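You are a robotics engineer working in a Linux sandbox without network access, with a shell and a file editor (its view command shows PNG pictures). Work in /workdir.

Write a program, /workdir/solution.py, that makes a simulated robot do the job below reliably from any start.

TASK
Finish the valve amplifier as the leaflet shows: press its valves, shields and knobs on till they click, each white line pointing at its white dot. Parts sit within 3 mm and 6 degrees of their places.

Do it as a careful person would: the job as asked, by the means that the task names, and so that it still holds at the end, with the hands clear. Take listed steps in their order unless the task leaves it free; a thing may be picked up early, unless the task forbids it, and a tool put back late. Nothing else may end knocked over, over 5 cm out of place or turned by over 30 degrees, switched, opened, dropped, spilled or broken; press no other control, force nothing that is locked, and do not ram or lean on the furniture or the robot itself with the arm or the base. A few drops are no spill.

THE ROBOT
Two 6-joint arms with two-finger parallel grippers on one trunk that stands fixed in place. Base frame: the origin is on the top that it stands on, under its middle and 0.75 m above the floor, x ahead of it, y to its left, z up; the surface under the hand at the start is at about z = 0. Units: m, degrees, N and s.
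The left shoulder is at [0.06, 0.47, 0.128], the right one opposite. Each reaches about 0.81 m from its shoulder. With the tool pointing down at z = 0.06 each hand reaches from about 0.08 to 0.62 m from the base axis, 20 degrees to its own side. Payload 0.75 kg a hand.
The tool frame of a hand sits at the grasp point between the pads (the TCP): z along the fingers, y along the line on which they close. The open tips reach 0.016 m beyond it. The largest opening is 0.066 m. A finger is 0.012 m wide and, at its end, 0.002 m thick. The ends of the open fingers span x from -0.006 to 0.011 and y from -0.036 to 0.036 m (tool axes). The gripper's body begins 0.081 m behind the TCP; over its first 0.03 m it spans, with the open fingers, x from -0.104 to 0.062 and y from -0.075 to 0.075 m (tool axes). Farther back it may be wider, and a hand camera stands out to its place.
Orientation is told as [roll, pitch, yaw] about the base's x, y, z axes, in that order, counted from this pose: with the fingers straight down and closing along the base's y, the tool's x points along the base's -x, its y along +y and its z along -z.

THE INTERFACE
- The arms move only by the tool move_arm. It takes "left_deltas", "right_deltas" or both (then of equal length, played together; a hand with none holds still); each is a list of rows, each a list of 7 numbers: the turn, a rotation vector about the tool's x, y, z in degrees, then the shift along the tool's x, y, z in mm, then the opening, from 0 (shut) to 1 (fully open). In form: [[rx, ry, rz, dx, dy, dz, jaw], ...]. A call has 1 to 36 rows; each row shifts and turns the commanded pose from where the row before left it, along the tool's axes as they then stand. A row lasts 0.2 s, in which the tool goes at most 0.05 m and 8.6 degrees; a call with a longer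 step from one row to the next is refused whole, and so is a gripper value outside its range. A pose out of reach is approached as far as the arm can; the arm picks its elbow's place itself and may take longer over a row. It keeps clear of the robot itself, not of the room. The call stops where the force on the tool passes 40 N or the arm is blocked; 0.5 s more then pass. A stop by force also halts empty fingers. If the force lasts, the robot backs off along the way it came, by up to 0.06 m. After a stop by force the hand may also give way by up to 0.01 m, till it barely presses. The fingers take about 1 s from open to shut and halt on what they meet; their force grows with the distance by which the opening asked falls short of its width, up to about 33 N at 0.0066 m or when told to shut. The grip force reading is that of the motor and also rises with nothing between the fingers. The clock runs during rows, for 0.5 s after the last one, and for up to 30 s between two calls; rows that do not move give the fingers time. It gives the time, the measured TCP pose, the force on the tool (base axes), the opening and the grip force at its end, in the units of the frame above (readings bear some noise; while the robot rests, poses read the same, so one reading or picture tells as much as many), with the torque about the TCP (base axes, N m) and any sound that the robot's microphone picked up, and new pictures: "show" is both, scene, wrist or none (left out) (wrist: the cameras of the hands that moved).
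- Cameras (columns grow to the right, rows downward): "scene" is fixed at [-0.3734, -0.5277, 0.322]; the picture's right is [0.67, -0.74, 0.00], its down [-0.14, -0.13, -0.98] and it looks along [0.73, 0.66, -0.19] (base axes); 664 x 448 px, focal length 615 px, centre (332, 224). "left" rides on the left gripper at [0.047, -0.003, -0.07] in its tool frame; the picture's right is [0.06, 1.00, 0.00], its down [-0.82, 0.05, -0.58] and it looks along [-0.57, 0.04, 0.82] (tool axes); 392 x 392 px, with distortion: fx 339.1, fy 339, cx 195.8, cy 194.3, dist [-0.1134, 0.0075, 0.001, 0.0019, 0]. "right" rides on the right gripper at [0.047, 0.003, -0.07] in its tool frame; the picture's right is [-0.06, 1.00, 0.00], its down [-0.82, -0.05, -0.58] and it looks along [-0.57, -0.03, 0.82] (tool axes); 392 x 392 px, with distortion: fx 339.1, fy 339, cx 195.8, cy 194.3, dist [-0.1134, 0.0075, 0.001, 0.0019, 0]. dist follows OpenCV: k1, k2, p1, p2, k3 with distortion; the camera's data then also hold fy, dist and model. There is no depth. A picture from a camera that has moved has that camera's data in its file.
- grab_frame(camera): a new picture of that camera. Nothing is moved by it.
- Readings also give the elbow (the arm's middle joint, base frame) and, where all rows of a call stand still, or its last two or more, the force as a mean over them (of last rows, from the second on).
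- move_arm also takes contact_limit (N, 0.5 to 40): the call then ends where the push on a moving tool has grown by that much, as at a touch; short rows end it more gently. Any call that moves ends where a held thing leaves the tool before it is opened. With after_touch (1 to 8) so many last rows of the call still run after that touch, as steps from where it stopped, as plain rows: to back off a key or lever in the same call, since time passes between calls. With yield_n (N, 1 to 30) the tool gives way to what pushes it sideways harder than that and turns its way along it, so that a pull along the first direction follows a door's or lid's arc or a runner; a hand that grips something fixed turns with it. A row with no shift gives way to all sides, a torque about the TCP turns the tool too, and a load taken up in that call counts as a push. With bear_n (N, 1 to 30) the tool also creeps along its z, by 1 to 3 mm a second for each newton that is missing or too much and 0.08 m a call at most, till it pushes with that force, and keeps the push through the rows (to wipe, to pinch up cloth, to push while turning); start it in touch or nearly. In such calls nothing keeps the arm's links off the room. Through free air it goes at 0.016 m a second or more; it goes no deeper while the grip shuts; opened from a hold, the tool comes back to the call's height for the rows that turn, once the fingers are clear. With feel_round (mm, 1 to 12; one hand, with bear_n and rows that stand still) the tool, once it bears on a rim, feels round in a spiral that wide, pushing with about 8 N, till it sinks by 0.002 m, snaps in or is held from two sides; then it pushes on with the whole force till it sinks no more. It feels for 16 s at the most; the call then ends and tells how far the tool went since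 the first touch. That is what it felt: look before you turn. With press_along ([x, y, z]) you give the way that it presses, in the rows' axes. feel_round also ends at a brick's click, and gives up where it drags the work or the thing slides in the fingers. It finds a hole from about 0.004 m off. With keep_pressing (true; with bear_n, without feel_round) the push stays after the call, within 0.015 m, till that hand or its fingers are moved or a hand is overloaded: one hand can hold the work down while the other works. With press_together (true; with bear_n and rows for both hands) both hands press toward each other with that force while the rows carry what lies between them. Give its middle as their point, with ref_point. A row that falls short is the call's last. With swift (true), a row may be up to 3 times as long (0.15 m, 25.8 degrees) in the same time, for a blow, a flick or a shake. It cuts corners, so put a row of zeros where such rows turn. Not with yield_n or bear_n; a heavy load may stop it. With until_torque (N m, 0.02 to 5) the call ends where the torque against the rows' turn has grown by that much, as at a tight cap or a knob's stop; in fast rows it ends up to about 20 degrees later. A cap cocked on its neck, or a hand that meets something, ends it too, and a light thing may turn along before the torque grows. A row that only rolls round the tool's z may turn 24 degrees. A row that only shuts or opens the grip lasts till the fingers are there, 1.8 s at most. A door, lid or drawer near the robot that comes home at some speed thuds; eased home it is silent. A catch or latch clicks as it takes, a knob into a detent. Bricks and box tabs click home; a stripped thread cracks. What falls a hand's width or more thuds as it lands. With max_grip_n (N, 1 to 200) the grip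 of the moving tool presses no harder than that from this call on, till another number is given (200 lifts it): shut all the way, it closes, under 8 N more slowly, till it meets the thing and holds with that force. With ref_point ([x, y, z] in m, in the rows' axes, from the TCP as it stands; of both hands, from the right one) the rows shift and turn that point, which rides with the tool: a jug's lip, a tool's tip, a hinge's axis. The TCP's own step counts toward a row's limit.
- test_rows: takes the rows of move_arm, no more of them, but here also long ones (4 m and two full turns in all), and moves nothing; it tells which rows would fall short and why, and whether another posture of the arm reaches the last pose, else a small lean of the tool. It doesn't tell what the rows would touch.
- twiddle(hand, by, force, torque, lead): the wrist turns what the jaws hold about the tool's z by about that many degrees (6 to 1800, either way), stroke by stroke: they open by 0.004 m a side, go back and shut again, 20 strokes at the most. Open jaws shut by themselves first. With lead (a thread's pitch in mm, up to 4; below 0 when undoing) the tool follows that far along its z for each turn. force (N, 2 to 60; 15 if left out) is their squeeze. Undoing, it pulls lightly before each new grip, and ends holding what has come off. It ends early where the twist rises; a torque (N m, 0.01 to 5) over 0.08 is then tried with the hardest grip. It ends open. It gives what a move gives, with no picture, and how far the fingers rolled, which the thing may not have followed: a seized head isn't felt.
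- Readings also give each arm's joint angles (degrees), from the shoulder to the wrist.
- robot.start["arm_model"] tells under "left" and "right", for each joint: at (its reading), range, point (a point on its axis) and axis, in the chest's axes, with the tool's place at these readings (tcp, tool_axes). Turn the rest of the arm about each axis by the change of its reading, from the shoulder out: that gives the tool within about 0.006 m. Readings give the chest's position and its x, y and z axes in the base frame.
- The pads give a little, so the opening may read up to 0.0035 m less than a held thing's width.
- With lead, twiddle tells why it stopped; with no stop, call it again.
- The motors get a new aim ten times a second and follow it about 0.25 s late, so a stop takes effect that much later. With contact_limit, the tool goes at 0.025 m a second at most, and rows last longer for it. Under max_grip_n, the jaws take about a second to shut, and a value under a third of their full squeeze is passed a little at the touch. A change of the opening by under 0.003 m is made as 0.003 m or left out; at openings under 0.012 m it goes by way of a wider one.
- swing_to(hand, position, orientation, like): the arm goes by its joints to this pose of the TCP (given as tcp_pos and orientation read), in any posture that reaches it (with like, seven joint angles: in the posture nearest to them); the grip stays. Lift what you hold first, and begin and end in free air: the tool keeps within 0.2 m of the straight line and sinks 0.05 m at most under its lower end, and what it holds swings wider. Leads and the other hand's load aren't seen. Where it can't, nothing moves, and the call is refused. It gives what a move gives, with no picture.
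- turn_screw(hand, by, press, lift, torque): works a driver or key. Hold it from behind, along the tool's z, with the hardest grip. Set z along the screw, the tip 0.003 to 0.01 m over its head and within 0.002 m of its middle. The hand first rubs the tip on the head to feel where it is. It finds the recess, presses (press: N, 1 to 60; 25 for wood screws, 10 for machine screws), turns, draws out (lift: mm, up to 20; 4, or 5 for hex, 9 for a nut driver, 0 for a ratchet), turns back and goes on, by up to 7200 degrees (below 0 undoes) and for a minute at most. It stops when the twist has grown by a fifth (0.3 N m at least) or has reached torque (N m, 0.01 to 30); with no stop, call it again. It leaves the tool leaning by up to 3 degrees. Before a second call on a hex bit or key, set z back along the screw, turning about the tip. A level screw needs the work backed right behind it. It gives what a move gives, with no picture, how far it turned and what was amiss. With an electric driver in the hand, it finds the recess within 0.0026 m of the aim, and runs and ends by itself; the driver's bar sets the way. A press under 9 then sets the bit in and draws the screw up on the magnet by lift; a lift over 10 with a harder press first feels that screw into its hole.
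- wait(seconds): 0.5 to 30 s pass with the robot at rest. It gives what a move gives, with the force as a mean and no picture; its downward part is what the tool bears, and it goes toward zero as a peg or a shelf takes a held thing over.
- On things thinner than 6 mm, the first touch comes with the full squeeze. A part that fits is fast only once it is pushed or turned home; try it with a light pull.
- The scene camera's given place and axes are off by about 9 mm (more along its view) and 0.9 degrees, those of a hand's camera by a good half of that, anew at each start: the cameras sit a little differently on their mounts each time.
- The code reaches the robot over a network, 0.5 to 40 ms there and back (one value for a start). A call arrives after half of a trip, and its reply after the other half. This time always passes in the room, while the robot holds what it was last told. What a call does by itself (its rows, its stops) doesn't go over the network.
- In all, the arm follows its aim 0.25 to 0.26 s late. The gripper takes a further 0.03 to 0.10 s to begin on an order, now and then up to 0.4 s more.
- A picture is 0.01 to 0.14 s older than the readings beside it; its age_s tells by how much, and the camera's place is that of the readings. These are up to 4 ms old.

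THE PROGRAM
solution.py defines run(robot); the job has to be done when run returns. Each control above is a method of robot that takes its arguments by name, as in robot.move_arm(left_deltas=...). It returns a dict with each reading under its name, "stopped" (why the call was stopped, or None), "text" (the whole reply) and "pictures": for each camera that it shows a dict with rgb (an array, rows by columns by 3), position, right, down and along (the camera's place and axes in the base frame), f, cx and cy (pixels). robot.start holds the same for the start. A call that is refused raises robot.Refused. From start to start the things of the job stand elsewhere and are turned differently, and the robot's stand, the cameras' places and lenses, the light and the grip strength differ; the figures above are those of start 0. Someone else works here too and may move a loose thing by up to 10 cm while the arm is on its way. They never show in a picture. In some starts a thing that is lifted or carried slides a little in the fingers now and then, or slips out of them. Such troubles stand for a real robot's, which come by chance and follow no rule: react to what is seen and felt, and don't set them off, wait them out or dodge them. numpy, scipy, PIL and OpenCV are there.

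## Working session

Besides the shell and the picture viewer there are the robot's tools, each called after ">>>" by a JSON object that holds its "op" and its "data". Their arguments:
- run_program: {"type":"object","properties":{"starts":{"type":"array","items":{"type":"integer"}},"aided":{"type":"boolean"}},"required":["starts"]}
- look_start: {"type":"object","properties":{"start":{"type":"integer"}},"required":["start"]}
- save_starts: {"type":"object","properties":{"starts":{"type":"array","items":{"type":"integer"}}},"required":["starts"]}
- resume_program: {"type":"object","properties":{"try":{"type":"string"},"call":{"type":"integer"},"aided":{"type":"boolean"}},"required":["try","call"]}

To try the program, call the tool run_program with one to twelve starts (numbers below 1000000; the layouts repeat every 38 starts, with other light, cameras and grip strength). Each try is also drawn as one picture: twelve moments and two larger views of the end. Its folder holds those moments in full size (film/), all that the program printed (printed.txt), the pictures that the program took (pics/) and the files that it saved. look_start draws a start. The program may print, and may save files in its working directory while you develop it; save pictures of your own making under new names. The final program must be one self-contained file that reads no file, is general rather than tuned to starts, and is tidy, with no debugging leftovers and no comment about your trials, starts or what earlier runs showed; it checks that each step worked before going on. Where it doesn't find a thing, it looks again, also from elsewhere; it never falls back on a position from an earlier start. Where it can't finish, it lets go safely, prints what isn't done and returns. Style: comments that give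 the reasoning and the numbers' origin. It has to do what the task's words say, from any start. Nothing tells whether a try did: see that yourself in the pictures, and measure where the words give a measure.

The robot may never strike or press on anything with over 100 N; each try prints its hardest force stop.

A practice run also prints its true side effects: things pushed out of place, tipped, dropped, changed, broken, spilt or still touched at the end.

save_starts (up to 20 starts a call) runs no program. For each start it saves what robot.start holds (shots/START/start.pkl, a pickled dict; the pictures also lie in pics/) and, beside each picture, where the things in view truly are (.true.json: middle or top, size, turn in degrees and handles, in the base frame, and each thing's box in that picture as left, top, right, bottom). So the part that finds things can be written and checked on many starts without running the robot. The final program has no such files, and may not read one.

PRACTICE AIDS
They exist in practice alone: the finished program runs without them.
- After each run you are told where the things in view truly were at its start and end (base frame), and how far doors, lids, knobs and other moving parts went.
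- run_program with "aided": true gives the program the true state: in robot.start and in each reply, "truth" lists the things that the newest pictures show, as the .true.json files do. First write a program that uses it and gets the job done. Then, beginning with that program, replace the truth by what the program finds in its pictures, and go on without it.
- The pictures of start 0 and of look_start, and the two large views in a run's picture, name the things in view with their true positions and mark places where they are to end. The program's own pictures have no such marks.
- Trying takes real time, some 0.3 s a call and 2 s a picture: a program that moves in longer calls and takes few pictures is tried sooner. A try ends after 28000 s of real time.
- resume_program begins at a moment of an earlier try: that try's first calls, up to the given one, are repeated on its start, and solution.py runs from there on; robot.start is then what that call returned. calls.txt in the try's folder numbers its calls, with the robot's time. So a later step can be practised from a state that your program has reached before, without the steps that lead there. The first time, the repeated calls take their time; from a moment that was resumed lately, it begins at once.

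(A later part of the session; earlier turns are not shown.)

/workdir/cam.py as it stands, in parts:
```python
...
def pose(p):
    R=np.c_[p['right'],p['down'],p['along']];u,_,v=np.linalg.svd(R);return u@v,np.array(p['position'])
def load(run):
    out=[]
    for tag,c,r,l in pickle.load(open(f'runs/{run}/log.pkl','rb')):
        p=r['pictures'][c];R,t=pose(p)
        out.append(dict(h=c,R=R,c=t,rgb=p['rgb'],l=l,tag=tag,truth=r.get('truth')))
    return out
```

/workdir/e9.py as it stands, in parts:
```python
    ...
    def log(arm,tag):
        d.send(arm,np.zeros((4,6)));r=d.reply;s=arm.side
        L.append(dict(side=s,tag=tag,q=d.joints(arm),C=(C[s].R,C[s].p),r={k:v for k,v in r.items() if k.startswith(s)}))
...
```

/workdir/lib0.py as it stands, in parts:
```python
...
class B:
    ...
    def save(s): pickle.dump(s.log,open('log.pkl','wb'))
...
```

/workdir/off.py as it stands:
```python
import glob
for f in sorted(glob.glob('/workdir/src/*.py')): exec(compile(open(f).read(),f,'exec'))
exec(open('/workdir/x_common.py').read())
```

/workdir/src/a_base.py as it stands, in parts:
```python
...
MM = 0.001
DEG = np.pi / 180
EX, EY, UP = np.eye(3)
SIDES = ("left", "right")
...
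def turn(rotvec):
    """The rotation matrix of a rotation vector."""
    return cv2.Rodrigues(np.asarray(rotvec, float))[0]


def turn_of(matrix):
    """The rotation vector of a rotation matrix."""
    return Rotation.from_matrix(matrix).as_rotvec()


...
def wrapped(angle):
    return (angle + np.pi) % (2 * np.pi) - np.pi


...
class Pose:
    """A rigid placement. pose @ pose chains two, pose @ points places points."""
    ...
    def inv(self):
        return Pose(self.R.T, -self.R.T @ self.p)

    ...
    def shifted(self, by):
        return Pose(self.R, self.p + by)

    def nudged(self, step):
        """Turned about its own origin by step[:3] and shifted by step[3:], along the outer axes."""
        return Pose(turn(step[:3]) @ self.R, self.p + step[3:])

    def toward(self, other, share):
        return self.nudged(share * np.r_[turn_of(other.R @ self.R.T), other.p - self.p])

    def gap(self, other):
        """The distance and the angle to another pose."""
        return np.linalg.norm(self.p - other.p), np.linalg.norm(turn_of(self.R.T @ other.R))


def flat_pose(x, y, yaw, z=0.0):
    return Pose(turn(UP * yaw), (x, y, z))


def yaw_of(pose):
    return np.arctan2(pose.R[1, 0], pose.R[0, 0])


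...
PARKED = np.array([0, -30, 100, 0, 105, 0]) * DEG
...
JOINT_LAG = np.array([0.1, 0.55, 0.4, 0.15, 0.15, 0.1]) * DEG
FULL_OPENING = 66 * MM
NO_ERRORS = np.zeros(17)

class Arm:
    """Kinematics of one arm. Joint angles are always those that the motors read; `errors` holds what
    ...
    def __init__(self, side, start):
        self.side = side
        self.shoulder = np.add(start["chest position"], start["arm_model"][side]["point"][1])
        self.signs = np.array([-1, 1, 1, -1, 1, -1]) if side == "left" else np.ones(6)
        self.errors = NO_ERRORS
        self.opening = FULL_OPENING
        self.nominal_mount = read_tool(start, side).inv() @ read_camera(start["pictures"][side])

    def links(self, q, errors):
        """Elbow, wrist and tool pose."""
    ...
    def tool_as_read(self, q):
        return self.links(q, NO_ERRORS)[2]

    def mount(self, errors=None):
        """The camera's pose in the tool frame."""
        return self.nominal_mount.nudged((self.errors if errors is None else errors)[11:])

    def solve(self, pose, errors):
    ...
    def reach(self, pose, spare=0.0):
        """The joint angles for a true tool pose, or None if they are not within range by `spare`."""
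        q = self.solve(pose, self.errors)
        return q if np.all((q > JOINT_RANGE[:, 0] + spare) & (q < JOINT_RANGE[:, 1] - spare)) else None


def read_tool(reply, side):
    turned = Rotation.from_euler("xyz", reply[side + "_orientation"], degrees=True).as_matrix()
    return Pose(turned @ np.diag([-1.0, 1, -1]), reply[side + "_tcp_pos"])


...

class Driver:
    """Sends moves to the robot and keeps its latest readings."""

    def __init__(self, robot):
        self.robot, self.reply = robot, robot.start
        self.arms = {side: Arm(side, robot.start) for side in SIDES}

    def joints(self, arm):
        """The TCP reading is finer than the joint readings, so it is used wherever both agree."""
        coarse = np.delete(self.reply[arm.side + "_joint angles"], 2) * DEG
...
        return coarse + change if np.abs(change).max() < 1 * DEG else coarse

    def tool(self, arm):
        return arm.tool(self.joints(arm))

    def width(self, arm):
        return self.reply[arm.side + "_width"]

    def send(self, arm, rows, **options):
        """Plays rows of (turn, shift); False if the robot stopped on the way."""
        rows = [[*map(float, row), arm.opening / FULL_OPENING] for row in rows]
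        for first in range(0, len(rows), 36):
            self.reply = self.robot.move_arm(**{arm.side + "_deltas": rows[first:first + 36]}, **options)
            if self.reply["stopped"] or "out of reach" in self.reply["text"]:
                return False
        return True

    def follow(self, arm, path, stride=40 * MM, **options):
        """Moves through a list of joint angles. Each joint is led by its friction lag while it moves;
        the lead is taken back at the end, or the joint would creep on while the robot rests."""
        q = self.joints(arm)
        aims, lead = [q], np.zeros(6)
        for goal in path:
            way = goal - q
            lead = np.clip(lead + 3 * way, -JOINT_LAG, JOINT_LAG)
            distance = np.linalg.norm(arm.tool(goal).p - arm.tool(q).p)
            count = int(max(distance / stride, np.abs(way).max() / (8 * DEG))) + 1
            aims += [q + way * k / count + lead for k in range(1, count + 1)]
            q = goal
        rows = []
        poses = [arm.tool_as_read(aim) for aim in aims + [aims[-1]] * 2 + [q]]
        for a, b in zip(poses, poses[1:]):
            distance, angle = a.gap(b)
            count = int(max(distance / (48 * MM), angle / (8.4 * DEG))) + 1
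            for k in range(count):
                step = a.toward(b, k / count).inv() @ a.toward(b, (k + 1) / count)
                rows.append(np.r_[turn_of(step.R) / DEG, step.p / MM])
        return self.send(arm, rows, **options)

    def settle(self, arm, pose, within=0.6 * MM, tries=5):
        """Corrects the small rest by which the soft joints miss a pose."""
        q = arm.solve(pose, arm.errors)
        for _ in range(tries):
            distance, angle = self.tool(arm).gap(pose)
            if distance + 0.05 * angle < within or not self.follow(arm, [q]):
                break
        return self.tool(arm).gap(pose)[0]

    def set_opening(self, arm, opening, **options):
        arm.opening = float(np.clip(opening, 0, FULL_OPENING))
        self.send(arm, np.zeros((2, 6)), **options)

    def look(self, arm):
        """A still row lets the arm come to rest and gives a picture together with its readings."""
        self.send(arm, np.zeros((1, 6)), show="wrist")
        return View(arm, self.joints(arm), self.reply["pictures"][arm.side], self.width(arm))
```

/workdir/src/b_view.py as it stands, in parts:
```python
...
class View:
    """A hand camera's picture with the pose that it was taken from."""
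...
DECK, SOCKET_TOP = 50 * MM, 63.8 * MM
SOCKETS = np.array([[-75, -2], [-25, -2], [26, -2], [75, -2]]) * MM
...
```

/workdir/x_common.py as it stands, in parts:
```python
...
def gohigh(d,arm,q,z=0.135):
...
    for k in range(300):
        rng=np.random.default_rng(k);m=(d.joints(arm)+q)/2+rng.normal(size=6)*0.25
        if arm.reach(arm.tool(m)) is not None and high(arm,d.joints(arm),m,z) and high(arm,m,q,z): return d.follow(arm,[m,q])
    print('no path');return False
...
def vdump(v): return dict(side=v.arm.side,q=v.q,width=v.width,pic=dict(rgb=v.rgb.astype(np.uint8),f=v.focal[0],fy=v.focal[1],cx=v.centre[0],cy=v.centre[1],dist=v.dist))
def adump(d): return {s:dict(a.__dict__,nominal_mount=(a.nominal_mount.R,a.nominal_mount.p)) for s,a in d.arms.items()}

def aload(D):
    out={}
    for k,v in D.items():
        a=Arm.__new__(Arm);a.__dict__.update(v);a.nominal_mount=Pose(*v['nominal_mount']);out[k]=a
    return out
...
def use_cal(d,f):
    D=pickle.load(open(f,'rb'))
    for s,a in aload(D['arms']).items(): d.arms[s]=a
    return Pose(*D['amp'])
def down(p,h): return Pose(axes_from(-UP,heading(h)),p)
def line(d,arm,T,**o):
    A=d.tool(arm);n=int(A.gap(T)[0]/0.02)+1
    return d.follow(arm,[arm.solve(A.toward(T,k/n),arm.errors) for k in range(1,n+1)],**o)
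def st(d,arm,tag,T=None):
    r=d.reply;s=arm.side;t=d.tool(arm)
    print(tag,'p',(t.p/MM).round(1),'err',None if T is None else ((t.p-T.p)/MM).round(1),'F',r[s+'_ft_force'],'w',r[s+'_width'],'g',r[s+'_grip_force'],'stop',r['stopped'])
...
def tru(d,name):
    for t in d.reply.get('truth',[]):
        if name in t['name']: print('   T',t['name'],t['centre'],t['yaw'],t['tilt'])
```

>>> {"op": "run_program", "data": {"starts": [4,13]}}

```text
start 4: the program ran to its end; ended at 427 s after 210 calls; force stops 0; side effects: none; picture: runs/014_start4/film.png
truly, at the start (base frame, m): valve amplifier middle [0.306, 0.058, 0.051], turned -19.0 degrees; short valve middle [0.26, 0.296, 0.045], turned -90.0 degrees; short valve middle [0.26, 0.234, 0.045], turned -90.0 degrees; tall valve middle [0.33, 0.296, 0.058], turned -90.0 degrees; tall valve middle [0.33, 0.234, 0.058], turned -90.0 degrees; valve shield middle [0.361, -0.161, 0.046], turned -94.0 degrees; valve shield middle [0.356, -0.229, 0.046], turned -94.0 degrees; pointer knob middle [0.237, -0.163, 0.017], turned 163.0 degrees; pointer knob middle [0.297, -0.191, 0.017], turned -94.0 degrees; pointer knob middle [0.205, -0.204, 0.011], turned 89.0 degrees; knob board middle [0.309, -0.192, 0.004], turned -94.0 degrees; valve board middle [0.295, 0.265, 0.012], turned -90.0 degrees; amplifier leaflet middle [0.595, 0.032, 0.133], turned -85.0 degrees; red plug middle [0.262, -0.291, 0.007], turned 90.0 degrees; red patch lead middle [0.392, -0.312, 0.003]; red plug middle [0.262, -0.333, 0.007], turned 90.0 degrees
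truly, at the end (base frame, m): valve amplifier middle [0.306, 0.058, 0.051], turned -19.0 degrees; short valve middle [0.26, 0.296, 0.045], turned -90.0 degrees; short valve middle [0.26, 0.234, 0.045], turned -90.0 degrees; tall valve middle [0.33, 0.296, 0.058], turned -90.0 degrees; tall valve middle [0.33, 0.234, 0.058], turned -90.0 degrees; valve shield middle [0.361, -0.161, 0.046], turned -94.0 degrees; valve shield middle [0.356, -0.229, 0.046], turned -94.0 degrees; pointer knob middle [0.237, -0.163, 0.017], turned 163.0 degrees; pointer knob middle [0.297, -0.191, 0.017], turned -94.0 degrees; pointer knob middle [0.205, -0.204, 0.011], turned 89.0 degrees; synthesizer tune knob middle [0.358, -0.496, 0.064], turned to 135.0 degrees (shut 0.0, open 270.0); synthesizer speed knob middle [0.358, -0.552, 0.064], turned to 135.0 degrees (shut 0.0, open 270.0); synthesizer decay knob middle [0.358, -0.608, 0.064], turned to 135.0 degrees (shut 0.0, open 270.0); patch synthesizer middle [0.302, -0.58, 0.029], turned -90.0 degrees; orange t-shirt middle [0.384, 0.519, 0.034], its own corners (two of the hem, then the upper outer ends) [[0.464, 0.523, 0.001], [0.393, 0.511, 0.001], [0.331, 0.614, 0.001], [0.438, 0.458, 0.001]], the middle of its top edge [0.304, 0.531, 0.01], 17% lying open; green plug middle [0.262, -0.416, 0.007], turned 90.0 degrees
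truly, parts that move: synthesizer tune knob turns from 0 (shut) to 270 (open) degrees: 135 at the start, 135 to 135 on the way, 135 at the end; synthesizer speed knob turns from 0 (shut) to 270 (open) degrees: 135 at the start, 135 to 135 on the way, 135 at the end; synthesizer decay knob turns from 0 (shut) to 270 (open) degrees: 135 at the start, 135 to 135 on the way, 135 at the end
clock: 11.5
left_tcp_pos: [0.2589, 0.4711, 0.3205]
left_orientation: [-0.7, -5.2, 0.0]
left_ft_force: [-1.5, -0.1, -2.5]
left_mean force: [-1.59, 0.55, -1.89]
left_ft_torque: [-0.08, -0.07, -0.02]
left_width: 0.0659
left_grip_force: 0.1
left_joint angles: [-1.1, -30.5, 0.0, 100.5, 0.8, 104.9, -0.9]
left_elbow: [-0.041, 0.468, 0.4171]
right_tcp_pos: [0.2582, -0.4741, 0.3201]
right_orientation: [0.6, -5.2, -0.1]
right_ft_force: [-0.1, -0.5, -0.3]
right_mean force: [-0.47, -0.26, 0.64]
right_ft_torque: [-0.04, 0.02, -0.03]
right_width: 0.0659
right_grip_force: 0.1
right_joint angles: [-2.0, -30.6, 0.0, 100.7, 0.8, 104.9, -1.7]
right_elbow: [-0.042, -0.4659, 0.417]
right joints allow a turn about the tool's z of: [170.0, -170.0]
chest position: [-0.0002, 0.0001, 0.1282]
chest axes: [[1.0, 0.0, 0.0], [0.0, 1.0, 0.0], [0.0, 0.0, 1.0]]

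start 13: the program ran to its end; ended at 427 s after 210 calls; force stops 0; side effects: none; picture: runs/014_start13/film.png
truly, at the start (base frame, m): valve amplifier middle [0.305, 0.05, 0.051], turned -90.0 degrees; short valve middle [0.26, 0.296, 0.045], turned -90.0 degrees; short valve middle [0.26, 0.234, 0.045], turned -90.0 degrees; tall valve middle [0.46, 0.284, 0.015], turned 179.0 degrees; tall valve middle [0.342, 0.176, 0.015], turned -90.0 degrees; valve shield middle [0.366, -0.131, 0.026], turned -165.0 degrees; valve shield middle [0.379, -0.201, 0.025], turned -65.0 degrees; pointer knob middle [0.242, -0.119, 0.017], turned -96.0 degrees; pointer knob middle [0.282, -0.116, 0.017], turned 12.0 degrees; pointer knob middle [0.224, -0.194, 0.017], turned 175.0 degrees; knob board middle [0.293, -0.164, 0.004], turned -96.0 degrees; amplifier leaflet middle [0.563, -0.042, 0.133], turned -82.0 degrees; valve board middle [0.295, 0.265, 0.012], turned -90.0 degrees; red plug middle [0.262, -0.291, 0.007], turned 90.0 degrees; red patch lead middle [0.391, -0.312, 0.003]; green plug middle [0.262, -0.374, 0.007], turned 90.0 degrees
truly, at the end (base frame, m): valve amplifier middle [0.305, 0.05, 0.051], turned -90.0 degrees; short valve middle [0.26, 0.296, 0.045], turned -90.0 degrees; short valve middle [0.26, 0.234, 0.045], turned -90.0 degrees; tall valve middle [0.46, 0.284, 0.015], turned 179.0 degrees; tall valve middle [0.342, 0.176, 0.015], turned -90.0 degrees; valve shield middle [0.366, -0.131, 0.026], turned -165.0 degrees; valve shield middle [0.379, -0.201, 0.025], turned -65.0 degrees; pointer knob middle [0.242, -0.119, 0.017], turned -96.0 degrees; pointer knob middle [0.282, -0.116, 0.017], turned 12.0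 degrees; pointer knob middle [0.224, -0.194, 0.017], turned 175.0 degrees; synthesizer tune knob middle [0.358, -0.496, 0.064], turned to 135.0 degrees (shut 0.0, open 270.0); synthesizer speed knob middle [0.358, -0.552, 0.064], turned to 135.0 degrees (shut 0.0, open 270.0); synthesizer decay knob middle [0.358, -0.608, 0.064], turned to 135.0 degrees (shut 0.0, open 270.0); patch synthesizer middle [0.302, -0.58, 0.029], turned -90.0 degrees; orange t-shirt middle [0.385, 0.519, 0.034], its own corners (two of the hem, then the upper outer ends) [[0.464, 0.523, 0.001], [0.394, 0.511, 0.001], [0.331, 0.614, 0.001], [0.438, 0.457, 0.001]], the middle of its top edge [0.304, 0.531, 0.01], 17% lying open; green plug middle [0.262, -0.416, 0.007], turned 90.0 degrees
truly, parts that move: synthesizer tune knob turns from 0 (shut) to 270 (open) degrees: 135 at the start, 135 to 135 on the way, 135 at the end; synthesizer speed knob turns from 0 (shut) to 270 (open) degrees: 135 at the start, 135 to 135 on the way, 135 at the end; synthesizer decay knob turns from 0 (shut) to 270 (open) degrees: 135 at the start, 135 to 135 on the way, 135 at the end
clock: 11.7
left_tcp_pos: [0.259, 0.4705, 0.3212]
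left_orientation: [-0.7, -5.1, 0.1]
left_ft_force: [-0.8, -0.5, -0.1]
left_mean force: [-1.36, -0.01, -0.03]
left_ft_torque: [0.03, 0.08, 0.02]
left_width: 0.066
left_grip_force: 0.0
left_joint angles: [-0.9, -30.4, 0.0, 100.3, 0.8, 105.0, -0.6]
left_elbow: [-0.04, 0.4679, 0.4169]
right_tcp_pos: [0.258, -0.4728, 0.322]
right_orientation: [1.1, -5.2, -0.3]
right_ft_force: [-1.5, 0.5, -1.0]
right_mean force: [-1.27, 0.12, -0.36]
right_ft_torque: [-0.09, 0.07, -0.04]
right_width: 0.066
right_grip_force: 0.0
right_joint angles: [-2.1, -30.6, 0.0, 100.2, 1.3, 105.2, -1.5]
right_elbow: [-0.041, -0.4659, 0.417]
right joints allow a turn about the tool's z of: [170.0, -170.0]
chest position: [0.0, -0.0, 0.128]
chest axes: [[1.0, 0.0, 0.0], [0.0, 1.0, 0.0], [0.0, 0.0, 1.0]]
```

```bash
cd /workdir && cat > sag.py <<'E'
exec(open('off.py').read())
def axes(arm,q):
    a=q*arm.signs;R0=turn(UP*a[0]);up=R0@turn(EY*a[1]);fo=up@turn(EY*(a[2]-np.pi/2));R3=fo@turn(EX*a[3]);R4=R3@turn(EY*a[4])
    e,w,T=arm.links(q,NO_ERRORS)
    ax=np.array([UP,R0[:,1],R0[:,1],fo[:,0],R3[:,1],R4[:,0]])*arm.signs[:,None]
    pt=np.array([arm.shoulder,arm.shoulder,e,w,w,w])
    return ax,pt,T,up,fo
def feats(arm,q):
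    ax,pt,T,up,fo=axes(arm,q);F=[]
    # first moments: (joint from which on it acts, vector)
    for j,v in[(1,up[:,2]),(1,up[:,0]),(2,fo[:,0]),(5,T.R[:,2]),(5,T.R[:,0])]:
        F.append([(ax[i]@np.cross(v,UP) if i<=j else 0) for i in range(6)])
    return np.array(F).T
def jac(arm,q):
    ax,pt,T,_,_=axes(arm,q);return np.hstack([np.cross(ax,T.p-pt),ax]).T
if __name__=='__main__':
  for run in('014_start4','014_start13'):
    D=pickle.load(open('runs/%s/log.pkl'%run,'rb'));arms=aload(D['arms'])
    for s,arm in arms.items():
        L=[l for l in D['L'] if l['side']==s];T0=arm.tool_as_read(L[0]['q'])
        Q=np.array([l['q'] for l in L]);F=np.array([feats(arm,q) for q in Q])
        tau=np.array([jac(arm,l['q']).T@np.r_[l['r'][s+'_mean force'],l['r'][s+'_ft_torque']] for l in L])
        def dq(x): return wrapped(np.array([arm.solve(T0.nudged(x[:6])@Pose(*l['C']),NO_ERRORS) for l in L])-Q)
        def res(x): return (dq(x)-(F@x[6:11]-tau)*x[11:17])
        r=least_squares(lambda x:res(x).ravel()/np.tile([.1,.05,.05,.05,.1,.2],len(L))/DEG,np.r_[np.zeros(6),1,0,1,1,0,1/np.array([43,265,227,78,37,10.4])],x_scale=0.01,loss='soft_l1')
        x=r.x;c0=T0.nudged(x[:6])
        print(run,s,'cmd0',c0.p,turn_of(c0.R@np.diag([-1.,1,-1]))/DEG,'moments',x[6:11],'kp',1/x[11:17])
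        print('  res',res(x).std(0)/DEG,'tau std',tau.std(0),'dq std',dq(x).std(0)/DEG,'mean',dq(x).mean(0)/DEG)
        np.save('v/dq_%s_%s.npy'%(run,s),np.c_[Q,dq(x),tau])
E
python3 sag.py
```

```text
014_start4 left cmd0 [0.2952 0.1937 0.3097] [ 0.0105 -0.029  -0.1283] moments [24843.4269 20513.0199     3.1271     1.2475    -0.1102] kp [  -1582.7644 2026728.4887     364.8897     174.4647     377.1455     113.9043]
  res [0.1902 0.2805 0.2692 0.1585 0.207  0.2529] tau std [0.16   0.3823 0.7919 0.115  0.4744 0.0301] dq std [0.1899 0.3377 0.3069 0.2288 0.2239 0.2545] mean [ 0.0003 -0.4959 -0.5163  0.0614  0.023  -0.0809]
014_start4 right cmd0 [ 0.3423 -0.0832  0.2506] [ 0.2652 -0.0394  0.0631] moments [5.4839 0.6276 4.3987 1.3678 0.0785] kp [1541.718   359.5265  644.1582  207.7998  933.7205   55.0567]
  res [0.1877 0.2169 0.2837 0.1818 0.2131 0.2844] tau std [0.242  0.2641 0.7917 0.1143 0.4248 0.0303] dq std [0.1886 0.3503 0.3033 0.2665 0.2161 0.287 ] mean [ 0.0068 -0.7447 -0.3386  0.0655  0.0151  0.1106]
014_start13 left cmd0 [0.3047 0.178  0.2755] [ 0.0205 -0.024  -0.2948] moments [ 6.2347  0.4357  4.536   0.7052 -0.0748] kp [-4572.8173   466.7659   619.6739   140.094    371.6024    45.5865]
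  res [0.143  0.2175 0.3035 0.1492 0.1656 0.2193] tau std [0.1619 0.3315 0.8099 0.1101 0.5637 0.0284] dq std [0.143  0.3665 0.283  0.2031 0.2078 0.2264] mean [ 0.0079 -0.5379 -0.4065  0.0298 -0.0049 -0.0335]
014_start13 right cmd0 [ 0.342  -0.086   0.2483] [ 0.1763 -0.1437  0.3045] moments [124482.711  113114.7204      4.8953      3.7471     -0.1162] kp [    549.6232 9064792.4695     844.4712     475.6646    1033.4741      25.6837]
  res [0.1483 0.1958 0.2021 0.1225 0.1631 0.1947] tau std [0.2696 0.2957 0.7959 0.1427 0.4654 0.0305] dq std [0.1497 0.3368 0.2301 0.2496 0.1783 0.2297] mean [-0.0085 -0.5896 -0.3727  0.0259 -0.0089  0.0025]
```

```bash
cd /workdir && python3 - <<'E'
exec(open('sag.py').read().split("if __name__")[0])
np.set_printoptions(precision=2)
A=np.load('v/dq_014_start4_left.npy');Q,dq,tau=A[:,:6],A[:,6:12],A[:,12:]
dr=np.vstack([np.zeros(6),np.diff(Q,axis=0)])/DEG
for i in range(1,22): print(dr[i].round(0),dq[i]/DEG,tau[i])
for run in('014_start4','014_start13'):
  D=pickle.load(open('runs/%s/log.pkl'%run,'rb'));arms=aload(D['arms'])
  for s,arm in arms.items():
    L=[l for l in D['L'] if l['side']==s];T0=arm.tool_as_read(L[0]['q']);Q=np.array([l['q'] for l in L]);F=np.array([feats(arm,q) for q in Q])
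    sg=np.vstack([np.zeros(6),np.tanh(np.diff(Q,axis=0)/(0.5*DEG))]);big=np.array([l['tag']=='big' for l in L])[:,None]
    def dq(x): return wrapped(np.array([arm.solve(T0.nudged(x[:6])@Pose(*l['C']),NO_ERRORS) for l in L])-Q)
    def res(x): return dq(x)-(F@np.r_[x[6:9],1,x[9]])*x[10:16]-sg*np.where(big,x[16:22],x[22:28])
    r=least_squares(lambda x:res(x).ravel()/DEG/.1,np.r_[np.zeros(6),4,0,4,0,np.ones(6)/200,np.zeros(12)],x_scale=0.01,loss='soft_l1');x=r.x
    c0=T0.nudged(x[:6]);print(run,s,c0.p*1e3,turn_of(c0.R@np.diag([-1.,1,-1]))/DEG,'m',x[6:10],'kp',1/x[10:16],'\n   fr',x[16:22]/DEG,x[22:28]/DEG,'res',res(x).std(0)/DEG)
E
```

```text
[-51. -34.  30.   1.  -2. -50.] [ 0.06 -0.01 -0.45 -0.01  0.03  0.1 ] [ 0.    0.09  0.91 -0.01  0.34 -0.08]
[59. -7. 20. -6. -5. 95.] [ 0.04 -0.62 -0.13 -0.02  0.48 -0.13] [-0.08 -0.05 -0.48 -0.07 -0.23 -0.  ]
[1. 1. 1. 2. 2. 1.] [ 0.06 -0.61 -0.06 -0.03  0.14  0.3 ] [ 0.08  0.1  -0.69  0.04 -0.43  0.01]
[  1.  62. -57.   6. -51. -33.] [ 0.23 -0.56 -0.69 -0.28 -0.35  0.17] [-0.19 -0.23 -0.09 -0.    0.03  0.02]
[ 2. -1. -1.  1. -2.  1.] [-0.06 -0.4  -1.4  -0.44  0.02  0.24] [ 0.22  1.55  2.43 -0.06  1.32 -0.02]
[-13. -31.  42.   9.  61. -21.] [-0.26 -0.32 -0.43  0.05  0.12 -0.08] [-0.05 -0.01 -0.53  0.03 -0.22  0.06]
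[-2.  1.  1. -1. -0.  1.] [-0.06 -0.26 -0.67  0.07  0.12  0.04] [-0.15  0.1  -0.12 -0.01 -0.33  0.03]
[-19. -11.  -1. -19.  -5.   5.] [-0.02 -0.25 -0.33 -0.16  0.21 -0.14] [-0.03  0.14  0.68  0.05  0.11  0.04]
[ 1. -1.  1.  1. -1. -1.] [-0.11 -0.17 -0.38  0.01 -0.05 -0.03] [ 0.03  0.08 -0.33 -0.06 -0.27 -0.01]
[ -9.  27. -17. -14.  -3.  81.] [ 0.1  -0.81 -0.14  0.02 -0.06  0.26] [ 0.18 -0.01 -0.64 -0.02 -0.37 -0.01]
[ 1.  1. -1. -1. -1.  2.] [ 0.1  -0.89 -0.07 -0.43 -0.26  0.03] [ 0.11  0.04 -0.5   0.   -0.19  0.01]
[-13. -20.  21.  43. -26. -65.] [ 0.15 -0.76 -0.27  0.04  0.18 -0.12] [-0.06  0.15 -0.17  0.07 -0.21  0.02]
[-1. -1.  1.  1. -1.  1.] [-0.03 -0.87 -0.16  0.03 -0.09 -0.01] [-0.1   0.17 -0.44  0.09 -0.37  0.01]
[ -11.  -18.   34.   30.   30. -112.] [ 0.42  0.31 -0.22  0.22 -0.15 -0.12] [ 0.17 -0.17  0.32  0.1   0.05  0.03]
[ 2.  3. -1. -1. -1.  1.] [ 0.12 -0.64 -0.43  0.25  0.05  0.07] [-0.18  0.27  0.19 -0.27 -0.35 -0.06]
[ 62.  20. -33. -15. -49.  44.] [ 0.01 -0.73 -0.8   0.08  0.07  0.29] [ 0.2   0.77  1.19 -0.17  0.29  0.01]
[ 1.  1.  0.  2. -1.  2.] [ 0.03 -0.53 -0.38  0.29 -0.16 -0.5 ] [ 0.4  -0.08  0.44 -0.01  0.31 -0.03]
[-53.  -7.   2. -35.  39.  84.] [-0.11 -0.41 -0.56  0.06  0.05  0.03] [-0.02  0.17  0.18 -0.03  0.17  0.02]
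[-1.  1. -1.  0. -1.  2.] [-0.01 -0.37 -0.81  0.04  0.24  0.18] [ 0.1   0.48  0.76 -0.06 -0.02 -0.02]
[ 36. -18.  15.   1.   8. -20.] [ 0.45 -0.13 -0.38 -0.12  0.17  0.36] [ 0.    0.    0.67 -0.07  0.37  0.01]
[ 2.  2. -1. -1. -1. -1.] [-0.33 -0.88 -0.23  0.16  0.14 -0.37] [ 0.08  0.33  0.26  0.11 -0.12 -0.02]
014_start4 left [295.32 193.73 309.69] [ 0.02 -0.05 -0.1 ] m [13066.15 14174.05     2.72    -0.14] kp [      0.07 1424552.66     316.8      107.32     160.49    -739.49] 
   fr [ 0.01 -0.1   0.08 -0.06 -0.07  0.06] [-0.03 -0.04  0.08  0.06 -0.09  0.11] res [0.19 0.27 0.29 0.15 0.19 0.24]
014_start4 right [342.02 -83.27 250.95] [ 0.31 -0.09  0.1 ] m [ 4.04 -0.34  3.96  0.04] kp [  0.31 233.58 794.01 130.62 322.34 -19.42] 
   fr [ 0.06 -0.03 -0.09 -0.02 -0.    0.01] [ 0.03  0.    0.11 -0.02  0.01  0.09] res [0.17 0.2  0.3  0.18 0.21 0.28]
014_start13 left [304.73 178.13 275.25] [ 0.05 -0.01 -0.28] m [ 4.83  1.71  2.99 -0.17] kp [-18.38 419.68 434.34 176.06 231.24  94.85] 
   fr [ 0.05 -0.13  0.01 -0.02  0.03  0.05] [-0.01 -0.02  0.03  0.01 -0.01  0.08] res [0.14 0.21 0.28 0.15 0.19 0.21]
014_start13 right [342.   -85.83 248.44] [ 0.18 -0.14  0.32] m [29655.91 23641.59     1.51    -0.  ] kp [      0.   1968603.63     217.09     126.72     207.69       0.  ] 
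   fr [ 0.01  0.03  0.08  0.03 -0.01  0.04] [ 0.03 -0.02 -0.02 -0.    0.    0.03] res [0.14 0.19 0.2  0.13 0.16 0.19]
```

```bash
cd /workdir && cat > e10.py <<'E'
def run(robot):
    d=Driver(robot);arm=d.arms['left'];np.set_printoptions(precision=2)
    C=[Pose(turn(np.array([0.02,-0.04,-0.11])*DEG)@np.diag([-1.,1,-1]),[0.2953,0.1937,0.3097])]
    def go(qs,rest=1):
        rows=[]
        for q in qs:
            a,b=C[0],arm.tool_as_read(q);dist,ang=a.gap(b);n=int(max(dist/.045,ang/(8*DEG)))+1
            for k in range(n):
                s=a.toward(b,k/n).inv()@a.toward(b,(k+1)/n);rows.append(np.r_[turn_of(s.R)/DEG,s.p/MM])
            C[0]=b
        d.send(arm,rows+[np.zeros(6)]*rest);return (qs[-1]-d.joints(arm))/DEG
    T=down([0.3,0.1,0.17],2.5);q=arm.solve(T,NO_ERRORS);qu=arm.solve(T.shifted(UP*0.03),NO_ERRORS);print(q/DEG,(q-qu)/DEG)
    for k in range(5): go([qu]);print('from above',go([q]))
    for k in range(3): print('still',go([q]))
    for k in range(4): go([q+2*DEG]);print('from +',go([q]))
    for k in range(4): go([q-2*DEG]);print('from -',go([q]))
    for k in range(4): go([q-2*DEG]);print('slow -',go([q-2*DEG*(1-t) for t in np.linspace(0,1,15)]))
    for k in range(1,13): print('step',k,go([q+0.1*DEG*k])-0.1*k)
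    for k in range(5): print('dither',go([q+np.array([.5,1.3,.8,.5,.6,.5])*DEG*(1-i/8)*(-1)**(i+k) for i in range(9)]))
E
cat src/a_base.py src/b_view.py x_common.py e10.py > solution.py
```

```text
(no output)
```

>>> {"op": "run_program", "data": {"starts": [4]}}

```text
start 4: the program ran to its end; ended at 70 s after 54 calls; force stops 0; side effects: none; picture: runs/015_start4/film.png
truly, at the start (base frame, m): valve amplifier middle [0.306, 0.058, 0.051], turned -19.0 degrees; short valve middle [0.26, 0.296, 0.045], turned -90.0 degrees; short valve middle [0.26, 0.234, 0.045], turned -90.0 degrees; tall valve middle [0.33, 0.296, 0.058], turned -90.0 degrees; tall valve middle [0.33, 0.234, 0.058], turned -90.0 degrees; valve shield middle [0.361, -0.161, 0.046], turned -94.0 degrees; valve shield middle [0.356, -0.229, 0.046], turned -94.0 degrees; pointer knob middle [0.237, -0.163, 0.017], turned 163.0 degrees; pointer knob middle [0.297, -0.191, 0.017], turned -94.0 degrees; pointer knob middle [0.205, -0.204, 0.011], turned 89.0 degrees; knob board middle [0.309, -0.192, 0.004], turned -94.0 degrees; valve board middle [0.295, 0.265, 0.012], turned -90.0 degrees; amplifier leaflet middle [0.595, 0.032, 0.133], turned -85.0 degrees; red plug middle [0.262, -0.291, 0.007], turned 90.0 degrees; red patch lead middle [0.392, -0.312, 0.003]; red plug middle [0.262, -0.333, 0.007], turned 90.0 degrees
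truly, at the end (base frame, m): valve amplifier middle [0.306, 0.058, 0.051], turned -19.0 degrees; short valve middle [0.26, 0.296, 0.045], turned -90.0 degrees; short valve middle [0.26, 0.234, 0.045], turned -90.0 degrees; tall valve middle [0.33, 0.296, 0.058], turned -90.0 degrees; tall valve middle [0.33, 0.234, 0.058], turned -90.0 degrees; valve shield middle [0.361, -0.161, 0.046], turned -94.0 degrees; valve shield middle [0.356, -0.229, 0.046], turned -94.0 degrees; pointer knob middle [0.237, -0.163, 0.017], turned 163.0 degrees; pointer knob middle [0.297, -0.191, 0.017], turned -94.0 degrees; pointer knob middle [0.205, -0.204, 0.011], turned 89.0 degrees; valve board middle [0.295, 0.265, 0.012], turned -90.0 degrees; knob board middle [0.309, -0.192, 0.004], turned -94.0 degrees; amplifier leaflet middle [0.595, 0.032, 0.133], turned -85.0 degrees; red plug middle [0.262, -0.291, 0.007], turned 90.0 degrees; red patch lead middle [0.392, -0.312, 0.003]; red plug middle [0.262, -0.333, 0.007], turned 90.0 degrees
[57.02 16.56 78.94  0.   84.5  20.26] [ 0.    0.29  5.31  0.   -5.6   0.  ]
from above [ 0.38 -0.14 -0.16 -0.1   0.02  0.13]
from above [ 0.28 -0.16 -0.39 -0.15 -0.13  0.23]
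from above [ 0.08 -0.14  0.09 -0.1  -0.23  0.02]
from above [ 0.08 -0.27  0.26 -0.04 -0.4   0.03]
from above [ 0.01 -0.49  0.25 -0.1  -0.04 -0.04]
still [-0.03 -0.51  0.22 -0.01 -0.02 -0.09]
still [-0.04 -0.55  0.23 -0.01 -0.   -0.1 ]
still [-0.02 -0.6   0.26 -0.05 -0.07 -0.08]
from + [ 0.06 -1.45 -1.12  0.01  0.01 -0.18]
from + [-0.15 -1.13 -1.83 -0.01  0.08 -0.29]
from + [-0.06 -1.19 -1.65 -0.14 -0.1  -0.28]
from + [-0.22 -1.42 -1.21 -0.13  0.01 -0.34]
from - [-0.28 -0.46  0.51  0.28 -0.15 -0.17]
from - [-0.07 -0.25  0.2   0.22  0.08 -0.05]
from - [ 0.32 -0.48  0.54  0.22 -0.35  0.64]
from - [-0.3  -0.92  1.23  0.32 -0.32 -0.09]
slow - [ 0.14 -0.33  0.27  0.06 -0.06  0.08]
slow - [ 0.03 -0.22  0.25  0.28 -0.13 -0.06]
slow - [ 0.32 -0.17  0.27  0.13 -0.04  0.34]
slow - [ 0.1  -0.03  0.11  0.25 -0.27  0.12]
step 1 [ 0.1  -0.2   0.07 -0.05 -0.59  0.15]
step 2 [ 0.09 -0.27  0.12 -0.09 -0.68  0.14]
step 3 [-0.22 -0.39 -0.39 -0.04 -0.48 -0.18]
step 4 [-0.43 -0.44 -0.64 -0.06 -0.49 -0.37]
step 5 [-0.42 -0.48 -0.64 -0.51 -0.51 -0.33]
step 6 [-0.48 -0.64 -0.6  -0.59 -0.89 -0.38]
step 7 [-0.62 -0.68 -0.76 -0.57 -0.91 -0.51]
step 8 [-0.85 -0.77 -0.79 -0.53 -0.91 -0.75]
step 9 [-0.81 -1.   -0.87 -0.93 -1.09 -0.67]
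step 10 [-0.87 -1.19 -0.8  -0.95 -1.29 -0.73]
step 11 [-1.1  -1.24 -0.97 -0.94 -1.3  -0.95]
step 12 [-1.24 -1.29 -1.21 -0.87 -1.35 -1.08]
dither [-0.04 -0.92 -0.34  0.11 -0.48  0.1 ]
dither [-0.14 -0.84 -0.38  0.02 -0.17 -0.09]
dither [ 0.07 -0.85  0.12 -0.01 -0.44 -0.08]
dither [ 0.03 -0.71 -0.56  0.1  -0.48 -0.03]
dither [-0.13 -0.74 -0.29  0.08 -0.48  0.01]
```

```bash
cd /workdir && python3 - <<'E'
exec(open('sag.py').read().split("if __name__")[0])
np.set_printoptions(precision=3)
DD=[]
for run in('014_start4','014_start13'):
  D=pickle.load(open('runs/%s/log.pkl'%run,'rb'));arms=aload(D['arms'])
  for s,arm in arms.items():
    L=[l for l in D['L'] if l['side']==s];DD.append((arm,L,arm.tool_as_read(L[0]['q']),np.array([l['q'] for l in L])))
def lev(arm,q):
    ax,pt,T,_,_=axes(arm,q);return np.cross(ax,T.p-pt)[:,2], np.cross(ax,pt[3]-pt)[:,2]
LV=[np.array([lev(a,q) for q in Q]) for a,L,T0,Q in DD]
def res(x,two):
    out=[]
    for i,(arm,L,T0,Q) in enumerate(DD):
        c0=T0.nudged(x[12+6*i:18+6*i]);dq=wrapped(np.array([arm.solve(c0@Pose(*l['C']),NO_ERRORS) for l in L])-Q)
        out.append(dq-LV[i][:,0]*x[:6]-two*LV[i][:,1]*x[6:12])
    return np.vstack(out)
for two in(0,1):
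    r=least_squares(lambda x:np.r_[res(x,two).ravel()/DEG/.2,x*1e-2],np.zeros(36),x_scale=0.01);x=r.x
    print(x[:6]/DEG,x[6:12]/DEG,res(x,two).std(0)/DEG);print(x[12:].reshape(4,6)/np.repeat([DEG,MM],3));print(res(x,two)[::len(DD[0][1])]/DEG)
E
```

```text
[0.    1.869 1.345 2.154 1.387 0.   ] [-0. -0. -0. -0. -0.  0.] [0.172 0.27  0.28  0.158 0.196 0.248]
[[-0.662 -0.59   0.034 -1.517  0.837  4.733]
 [ 1.006 -0.622 -0.118 -0.898 -1.027  9.772]
 [-0.71  -0.603 -0.058 -0.682  0.45   5.491]
 [ 0.95  -0.681  0.101 -0.895 -1.052  9.041]]
[[ 0.106 -0.02   0.326 -0.019 -0.132  0.135]
 [-0.024  0.037 -0.122  0.095  0.185  0.119]
 [ 0.038  0.081  0.144 -0.007 -0.054 -0.02 ]
 [ 0.007 -0.038  0.132  0.013  0.013 -0.091]]
[0.    0.479 0.706 2.214 1.446 0.   ] [-0.     1.516  0.713  0.     0.    -0.   ] [0.171 0.252 0.277 0.16  0.195 0.249]
[[-0.678 -0.616  0.032 -1.595  0.893  4.989]
 [ 1.028 -0.651 -0.116 -0.922 -1.025 10.082]
 [-0.726 -0.63  -0.059 -0.744  0.496  5.757]
 [ 0.973 -0.71   0.103 -0.919 -1.049  9.352]]
[[ 0.115  0.006  0.33  -0.029 -0.117  0.14 ]
 [-0.018  0.088 -0.137  0.086  0.202  0.121]
 [ 0.046  0.107  0.151 -0.017 -0.039 -0.016]
 [ 0.013  0.012  0.119  0.003  0.029 -0.089]]
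```

```bash
cd /workdir && python3 - <<'E'
s=open('src/a_base.py').read()
i=s.index('class Driver:')
s=s[:i]+'''class Driver:
    """Sends moves to the robot and keeps its latest readings. Rows count from the commanded pose, which
    the robot doesn't report, so that is tracked here."""

    def __init__(self, robot):
        self.robot, self.reply = robot, robot.start
        self.arms = {side: Arm(side, robot.start) for side in SIDES}
        self.heard = ""
        for arm in self.arms.values():
            self.guess_command(arm, np.zeros(6))

    def joints(self, arm):
        """The TCP reading is finer than the joint readings, so it is used wherever both agree."""
        coarse = np.delete(self.reply[arm.side + "_joint angles"], 2) * DEG
        change = wrapped(arm.solve(read_tool(self.reply, arm.side), NO_ERRORS) - coarse)
        return coarse + change if np.abs(change).max() < 1 * DEG else coarse

    def tool(self, arm):
        return arm.tool(self.joints(arm))

    def width(self, arm):
        return self.reply[arm.side + "_width"]

    def load(self, arm):
        """The force and torque that the surroundings put on the tool."""
        force = self.reply.get(arm.side + "_mean force", self.reply[arm.side + "_ft_force"])
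        return np.r_[force, self.reply[arm.side + "_ft_torque"]]

    def guess_command(self, arm, load):
        q = self.joints(arm)
        arm.command = arm.tool_as_read(q + arm.sag(q) + arm.wind_up(q, -load))

    def send(self, arm, rows, **options):
        """Plays rows of (turn, shift); False if the robot stopped on the way."""
        for first in range(0, len(rows), 36):
            batch = np.array(rows[first:first + 36])
            deltas = np.c_[batch, np.full(len(batch), arm.opening / FULL_OPENING)].tolist()
            self.reply = self.robot.move_arm(**{arm.side + "_deltas": deltas}, **options)
            self.heard += str(self.reply.get("heard", ""))
            for row in batch:
                arm.command = arm.command @ Pose(turn(row[:3] * DEG), row[3:] * MM)
            if self.reply["stopped"] or "out of reach" in self.reply["text"]:
                self.guess_command(arm, self.load(arm))
                return False
        return True

    def play(self, arm, aims, **options):
        """Commands a list of joint angles as they are, one row each where that is not too long."""
        rows = []
        poses = [arm.command] + [arm.tool_as_read(aim) for aim in aims]
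        for a, b in zip(poses, poses[1:]):
            distance, angle = a.gap(b)
            count = int(max(distance / (48 * MM), angle / (8.4 * DEG))) + 1
            for k in range(count):
                step = a.toward(b, k / count).inv() @ a.toward(b, (k + 1) / count)
                rows.append(np.r_[turn_of(step.R) / DEG, step.p / MM])
        return self.send(arm, rows, **options)

    def follow(self, arm, path, stride=40 * MM, **options):
        """Moves through a list of joint angles. Each joint is led by its friction lag while it moves;
        the lead is taken back at the end, or the joint would creep on while the robot rests."""
        q = self.joints(arm)
        aims, lead = [], np.zeros(6)
        for goal in path:
            way = goal - q
            lead = np.clip(lead + 3 * way, -JOINT_LAG, JOINT_LAG)
            distance = np.linalg.norm(arm.tool(goal).p - arm.tool(q).p)
            count = int(max(distance / stride, np.abs(way).max() / (8 * DEG))) + 1
            aims += [q + way * k / count + lead for k in range(1, count + 1)]
            q = goal
        return self.play(arm, [aim + arm.sag(aim) + arm.trim for aim in aims + [aims[-1]] * 2 + [q]], **options)

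    def settle(self, arm, pose, within=0.6 * MM, tries=5):
        """Corrects the small rest by which the soft joints miss a pose."""
        q = arm.solve(pose, arm.errors)
        for _ in range(tries):
            distance, angle = self.tool(arm).gap(pose)
            if distance + 0.05 * angle < within or not self.follow(arm, [q]):
                break
            arm.trim = arm.trim + 0.3 * (q - self.joints(arm))
        return self.tool(arm).gap(pose)[0]

    def set_opening(self, arm, opening, **options):
        arm.opening = float(np.clip(opening, 0, FULL_OPENING))
        self.send(arm, np.zeros((2, 6)), **options)

    def look(self, arm):
        """A still row lets the arm come to rest and gives a picture together with its readings."""
        self.send(arm, np.zeros((1, 6)), show="wrist")
        return View(arm, self.joints(arm), self.reply["pictures"][arm.side], self.width(arm))
'''
s=s.replace('''        self.opening = FULL_OPENING
''','''        self.opening, self.command, self.trim = FULL_OPENING, None, np.zeros(6)
''')
s=s.replace('''    def mount(self, errors=None):''','''    def jacobian(self, q):
        """How the TCP shifts (first three rows) and turns with each joint."""
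        moved = [self.tool_as_read(q + 1e-4 * joint) for joint in np.eye(6)]
        here = self.tool_as_read(q)
        return np.array([np.r_[pose.p - here.p, turn_of(pose.R @ here.R.T)] for pose in moved]).T / 1e-4

    def sag(self, q):
        return JOINT_SAG * self.jacobian(q)[2]

    def wind_up(self, q, push):
        """How far the command has to lie beyond the joints for the tool to exert a force and torque."""
        return push @ self.jacobian(q) / JOINT_STIFFNESS

    def mount(self, errors=None):''')
s=s.replace("FULL_OPENING = 66 * MM\n","""# How far each joint gives under the arm's own weight, for each metre of level lever to the TCP.
JOINT_SAG = np.array([0, 1.87, 1.35, 2.15, 1.39, 0]) * DEG
JOINT_STIFFNESS = np.array([43, 265, 227, 78, 37, 10.4])
FULL_OPENING = 66 * MM
""")
open('src/a_base.py','w').write(s)
s=open('x_common.py').read()
s=s.replace("for s,a in aload(D['arms']).items(): d.arms[s]=a","for s,a in D['arms'].items(): d.arms[s].errors=a['errors']")
s=s.replace("dict(a.__dict__,nominal_mount","dict(a.__dict__,command=None,nominal_mount")
open('x_common.py','w').write(s)
E
cat > e11.py <<'E'
def run(robot):
    d=Driver(robot);amp=use_cal(d,'/workdir/runs/012_start4/cal.pkl');V=[];np.set_printoptions(precision=2)
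    G=amp@flat_pose(0.306,0.058,-19*DEG).inv()
    for a in d.arms.values(): d.follow(a,[PARKED])
    arm=d.arms['left'];rng=np.random.default_rng(1)
    for k in range(8):
        T=Pose(turn(rng.normal(size=3)*0.2)@np.diag([-1.,1,-1]),[0.28,0.0+0.04*k,0.2]);q=arm.reach(T);gohigh(d,arm,q);o=[]
        for i in range(6):
            o.append(d.tool(arm).gap(T)[0]);d.settle(arm,T,0,1)
        T=T.shifted(-UP*0.01);d.follow(arm,[arm.reach(T)],stride=2*MM)
        print((np.array(o)/MM).round(1),'down',(d.tool(arm).p-T.p)/MM,arm.trim/DEG)
    def look(tag): V.append(dict(vdump(d.look(arm)),tag=tag));tru(d,'short valve')
    p=G@np.array([0.26,0.234,0.050]);T=down(p,np.pi)
    gohigh(d,arm,arm.reach(T.shifted(UP*0.11)));arm.opening=0.046
    line(d,arm,T);d.settle(arm,T);st(d,arm,'at',T)
    d.set_opening(arm,0)
    line(d,arm,T.shifted(UP*0.11))
    s=amp@np.r_[SOCKETS[0],SOCKET_TOP];T=down(s+UP*0.044,yaw_of(amp)-np.pi/2)
    d.follow(arm,[arm.reach(T.shifted(UP*0.05))]);line(d,arm,T);d.settle(arm,T);st(d,arm,'above',T)
    T=T.shifted(-UP*0.019);line(d,arm,T,stride=2*MM);st(d,arm,'in',T)
    q=d.joints(arm)
    for F in(5,10,15,20,25,30):
        d.play(arm,[q+arm.sag(q)+arm.trim+arm.wind_up(q,np.array([0,0,-F,0,0,0]))]*5);st(d,arm,'F%d'%F,T);print(d.heard,d.load(arm))
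        if d.heard: break
    q=d.joints(arm);d.play(arm,[q+arm.sag(q)+arm.trim]*5);st(d,arm,'free',T);look('free');L=[]
    base=np.array([0,0,-5,0,0,0])
    for i in range(6):
        for sg in(1,-1):
            W=base+np.eye(6)[i]*sg*[3,3,4,.3,.3,.15][i];c=q+arm.sag(q)+arm.trim+arm.wind_up(q,W)
            d.play(arm,[c]*2);d.send(arm,np.zeros((6,6)));L.append((c-arm.sag(q)-arm.trim,d.joints(arm),arm.jacobian(q).T@d.load(arm)));print(W,d.load(arm),(d.tool(arm).p-T.p)/MM,d.heard)
    for F in(3,6,9,12,15,20):
        d.play(arm,[q+arm.sag(q)+arm.trim+arm.wind_up(q,np.array([0,0,F,0,0,0]))]*5);st(d,arm,'pull%d'%F,T);print(d.heard)
        if d.tool(arm).p[2]>T.p[2]+0.008: break
    look('end')
    pickle.dump(dict(arms=adump(d),amp=(amp.R,amp.p),V=V,L=L),open('log.pkl','wb'))
E
cat src/a_base.py src/b_view.py x_common.py e11.py > solution.py
```

```text
(no output)
```

>>> {"op": "run_program", "data": {"starts": [4], "aided": true}}

```text
start 4: the program crashed; ended at 7 s after 2 calls; force stops 0; side effects: none; picture: runs/016_start4/film.png
truly, at the start (base frame, m): valve amplifier middle [0.306, 0.058, 0.051], turned -19.0 degrees; short valve middle [0.26, 0.296, 0.045], turned -90.0 degrees; short valve middle [0.26, 0.234, 0.045], turned -90.0 degrees; tall valve middle [0.33, 0.296, 0.058], turned -90.0 degrees; tall valve middle [0.33, 0.234, 0.058], turned -90.0 degrees; valve shield middle [0.361, -0.161, 0.046], turned -94.0 degrees; valve shield middle [0.356, -0.229, 0.046], turned -94.0 degrees; pointer knob middle [0.237, -0.163, 0.017], turned 163.0 degrees; pointer knob middle [0.297, -0.191, 0.017], turned -94.0 degrees; pointer knob middle [0.205, -0.204, 0.011], turned 89.0 degrees; knob board middle [0.309, -0.192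, 0.004], turned -94.0 degrees; valve board middle [0.295, 0.265, 0.012], turned -90.0 degrees; amplifier leaflet middle [0.595, 0.032, 0.133], turned -85.0 degrees; red plug middle [0.262, -0.291, 0.007], turned 90.0 degrees; red patch lead middle [0.392, -0.312, 0.003]; red plug middle [0.262, -0.333, 0.007], turned 90.0 degrees
truly, at the end (base frame, m): valve amplifier middle [0.306, 0.058, 0.051], turned -19.0 degrees; short valve middle [0.26, 0.296, 0.045], turned -90.0 degrees; short valve middle [0.26, 0.234, 0.045], turned -90.0 degrees; tall valve middle [0.33, 0.296, 0.058], turned -90.0 degrees; tall valve middle [0.33, 0.234, 0.058], turned -90.0 degrees; valve shield middle [0.361, -0.161, 0.046], turned -94.0 degrees; valve shield middle [0.356, -0.229, 0.046], turned -94.0 degrees; pointer knob middle [0.237, -0.163, 0.017], turned 163.0 degrees; pointer knob middle [0.297, -0.191, 0.017], turned -94.0 degrees; pointer knob middle [0.205, -0.204, 0.011], turned 89.0 degrees; synthesizer tune knob middle [0.358, -0.496, 0.064], turned to 135.0 degrees (shut 0.0, open 270.0); synthesizer speed knob middle [0.358, -0.552, 0.064], turned to 135.0 degrees (shut 0.0, open 270.0); synthesizer decay knob middle [0.358, -0.608, 0.064], turned to 135.0 degrees (shut 0.0, open 270.0); orange t-shirt middle [0.384, 0.519, 0.034], its own corners (two of the hem, then the upper outer ends) [[0.464, 0.523, 0.001], [0.393, 0.511, 0.001], [0.331, 0.614, 0.001], [0.438, 0.458, 0.001]], the middle of its top edge [0.304, 0.531, 0.01], 17% lying open; patch synthesizer middle [0.302, -0.58, 0.029], turned -90.0 degrees; green plug middle [0.262, -0.416, 0.007], turned 90.0 degrees
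truly, parts that move: synthesizer tune knob turns from 0 (shut) to 270 (open) degrees: 135 at the start, 135 to 135 on the way, 135 at the end; synthesizer speed knob turns from 0 (shut) to 270 (open) degrees: 135 at the start, 135 to 135 on the way, 135 at the end; synthesizer decay knob turns from 0 (shut) to 270 (open) degrees: 135 at the start, 135 to 135 on the way, 135 at the end
Traceback (most recent call last):
  File "solution.py", line 540, in run
    T=Pose(turn(rng.normal(size=3)*0.2)@np.diag([-1.,1,-1]),[0.28,0.0+0.04*k,0.2]);q=arm.reach(T);gohigh(d,arm,q);o=[]
                                                                                                  ~~~~~~^^^^^^^^^
  File "solution.py", line 475, in gohigh
    if high(arm,d.joints(arm),q,z): return d.follow(arm,[q])
       ~~~~^^^^^^^^^^^^^^^^^^^^^^^
  File "solution.py", line 471, in high
    P=arm.tool(q0+(q-q0)*t)@HP
                   ~^~~
TypeError: unsupported operand type(s) for -: 'NoneType' and 'float'
```

```bash
cd /workdir && sed -i 's/\[0.28,0.0+0.04\*k,0.2\]);q=arm.reach(T);gohigh(d,arm,q);o=\[\]/[0.28,0.04+0.04*k,0.18]);q=arm.reach(T);o=[]\n        if q is None or not gohigh(d,arm,q): continue/' e11.py && cat src/a_base.py src/b_view.py x_common.py e11.py > solution.py
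```

```text
(no output)
```

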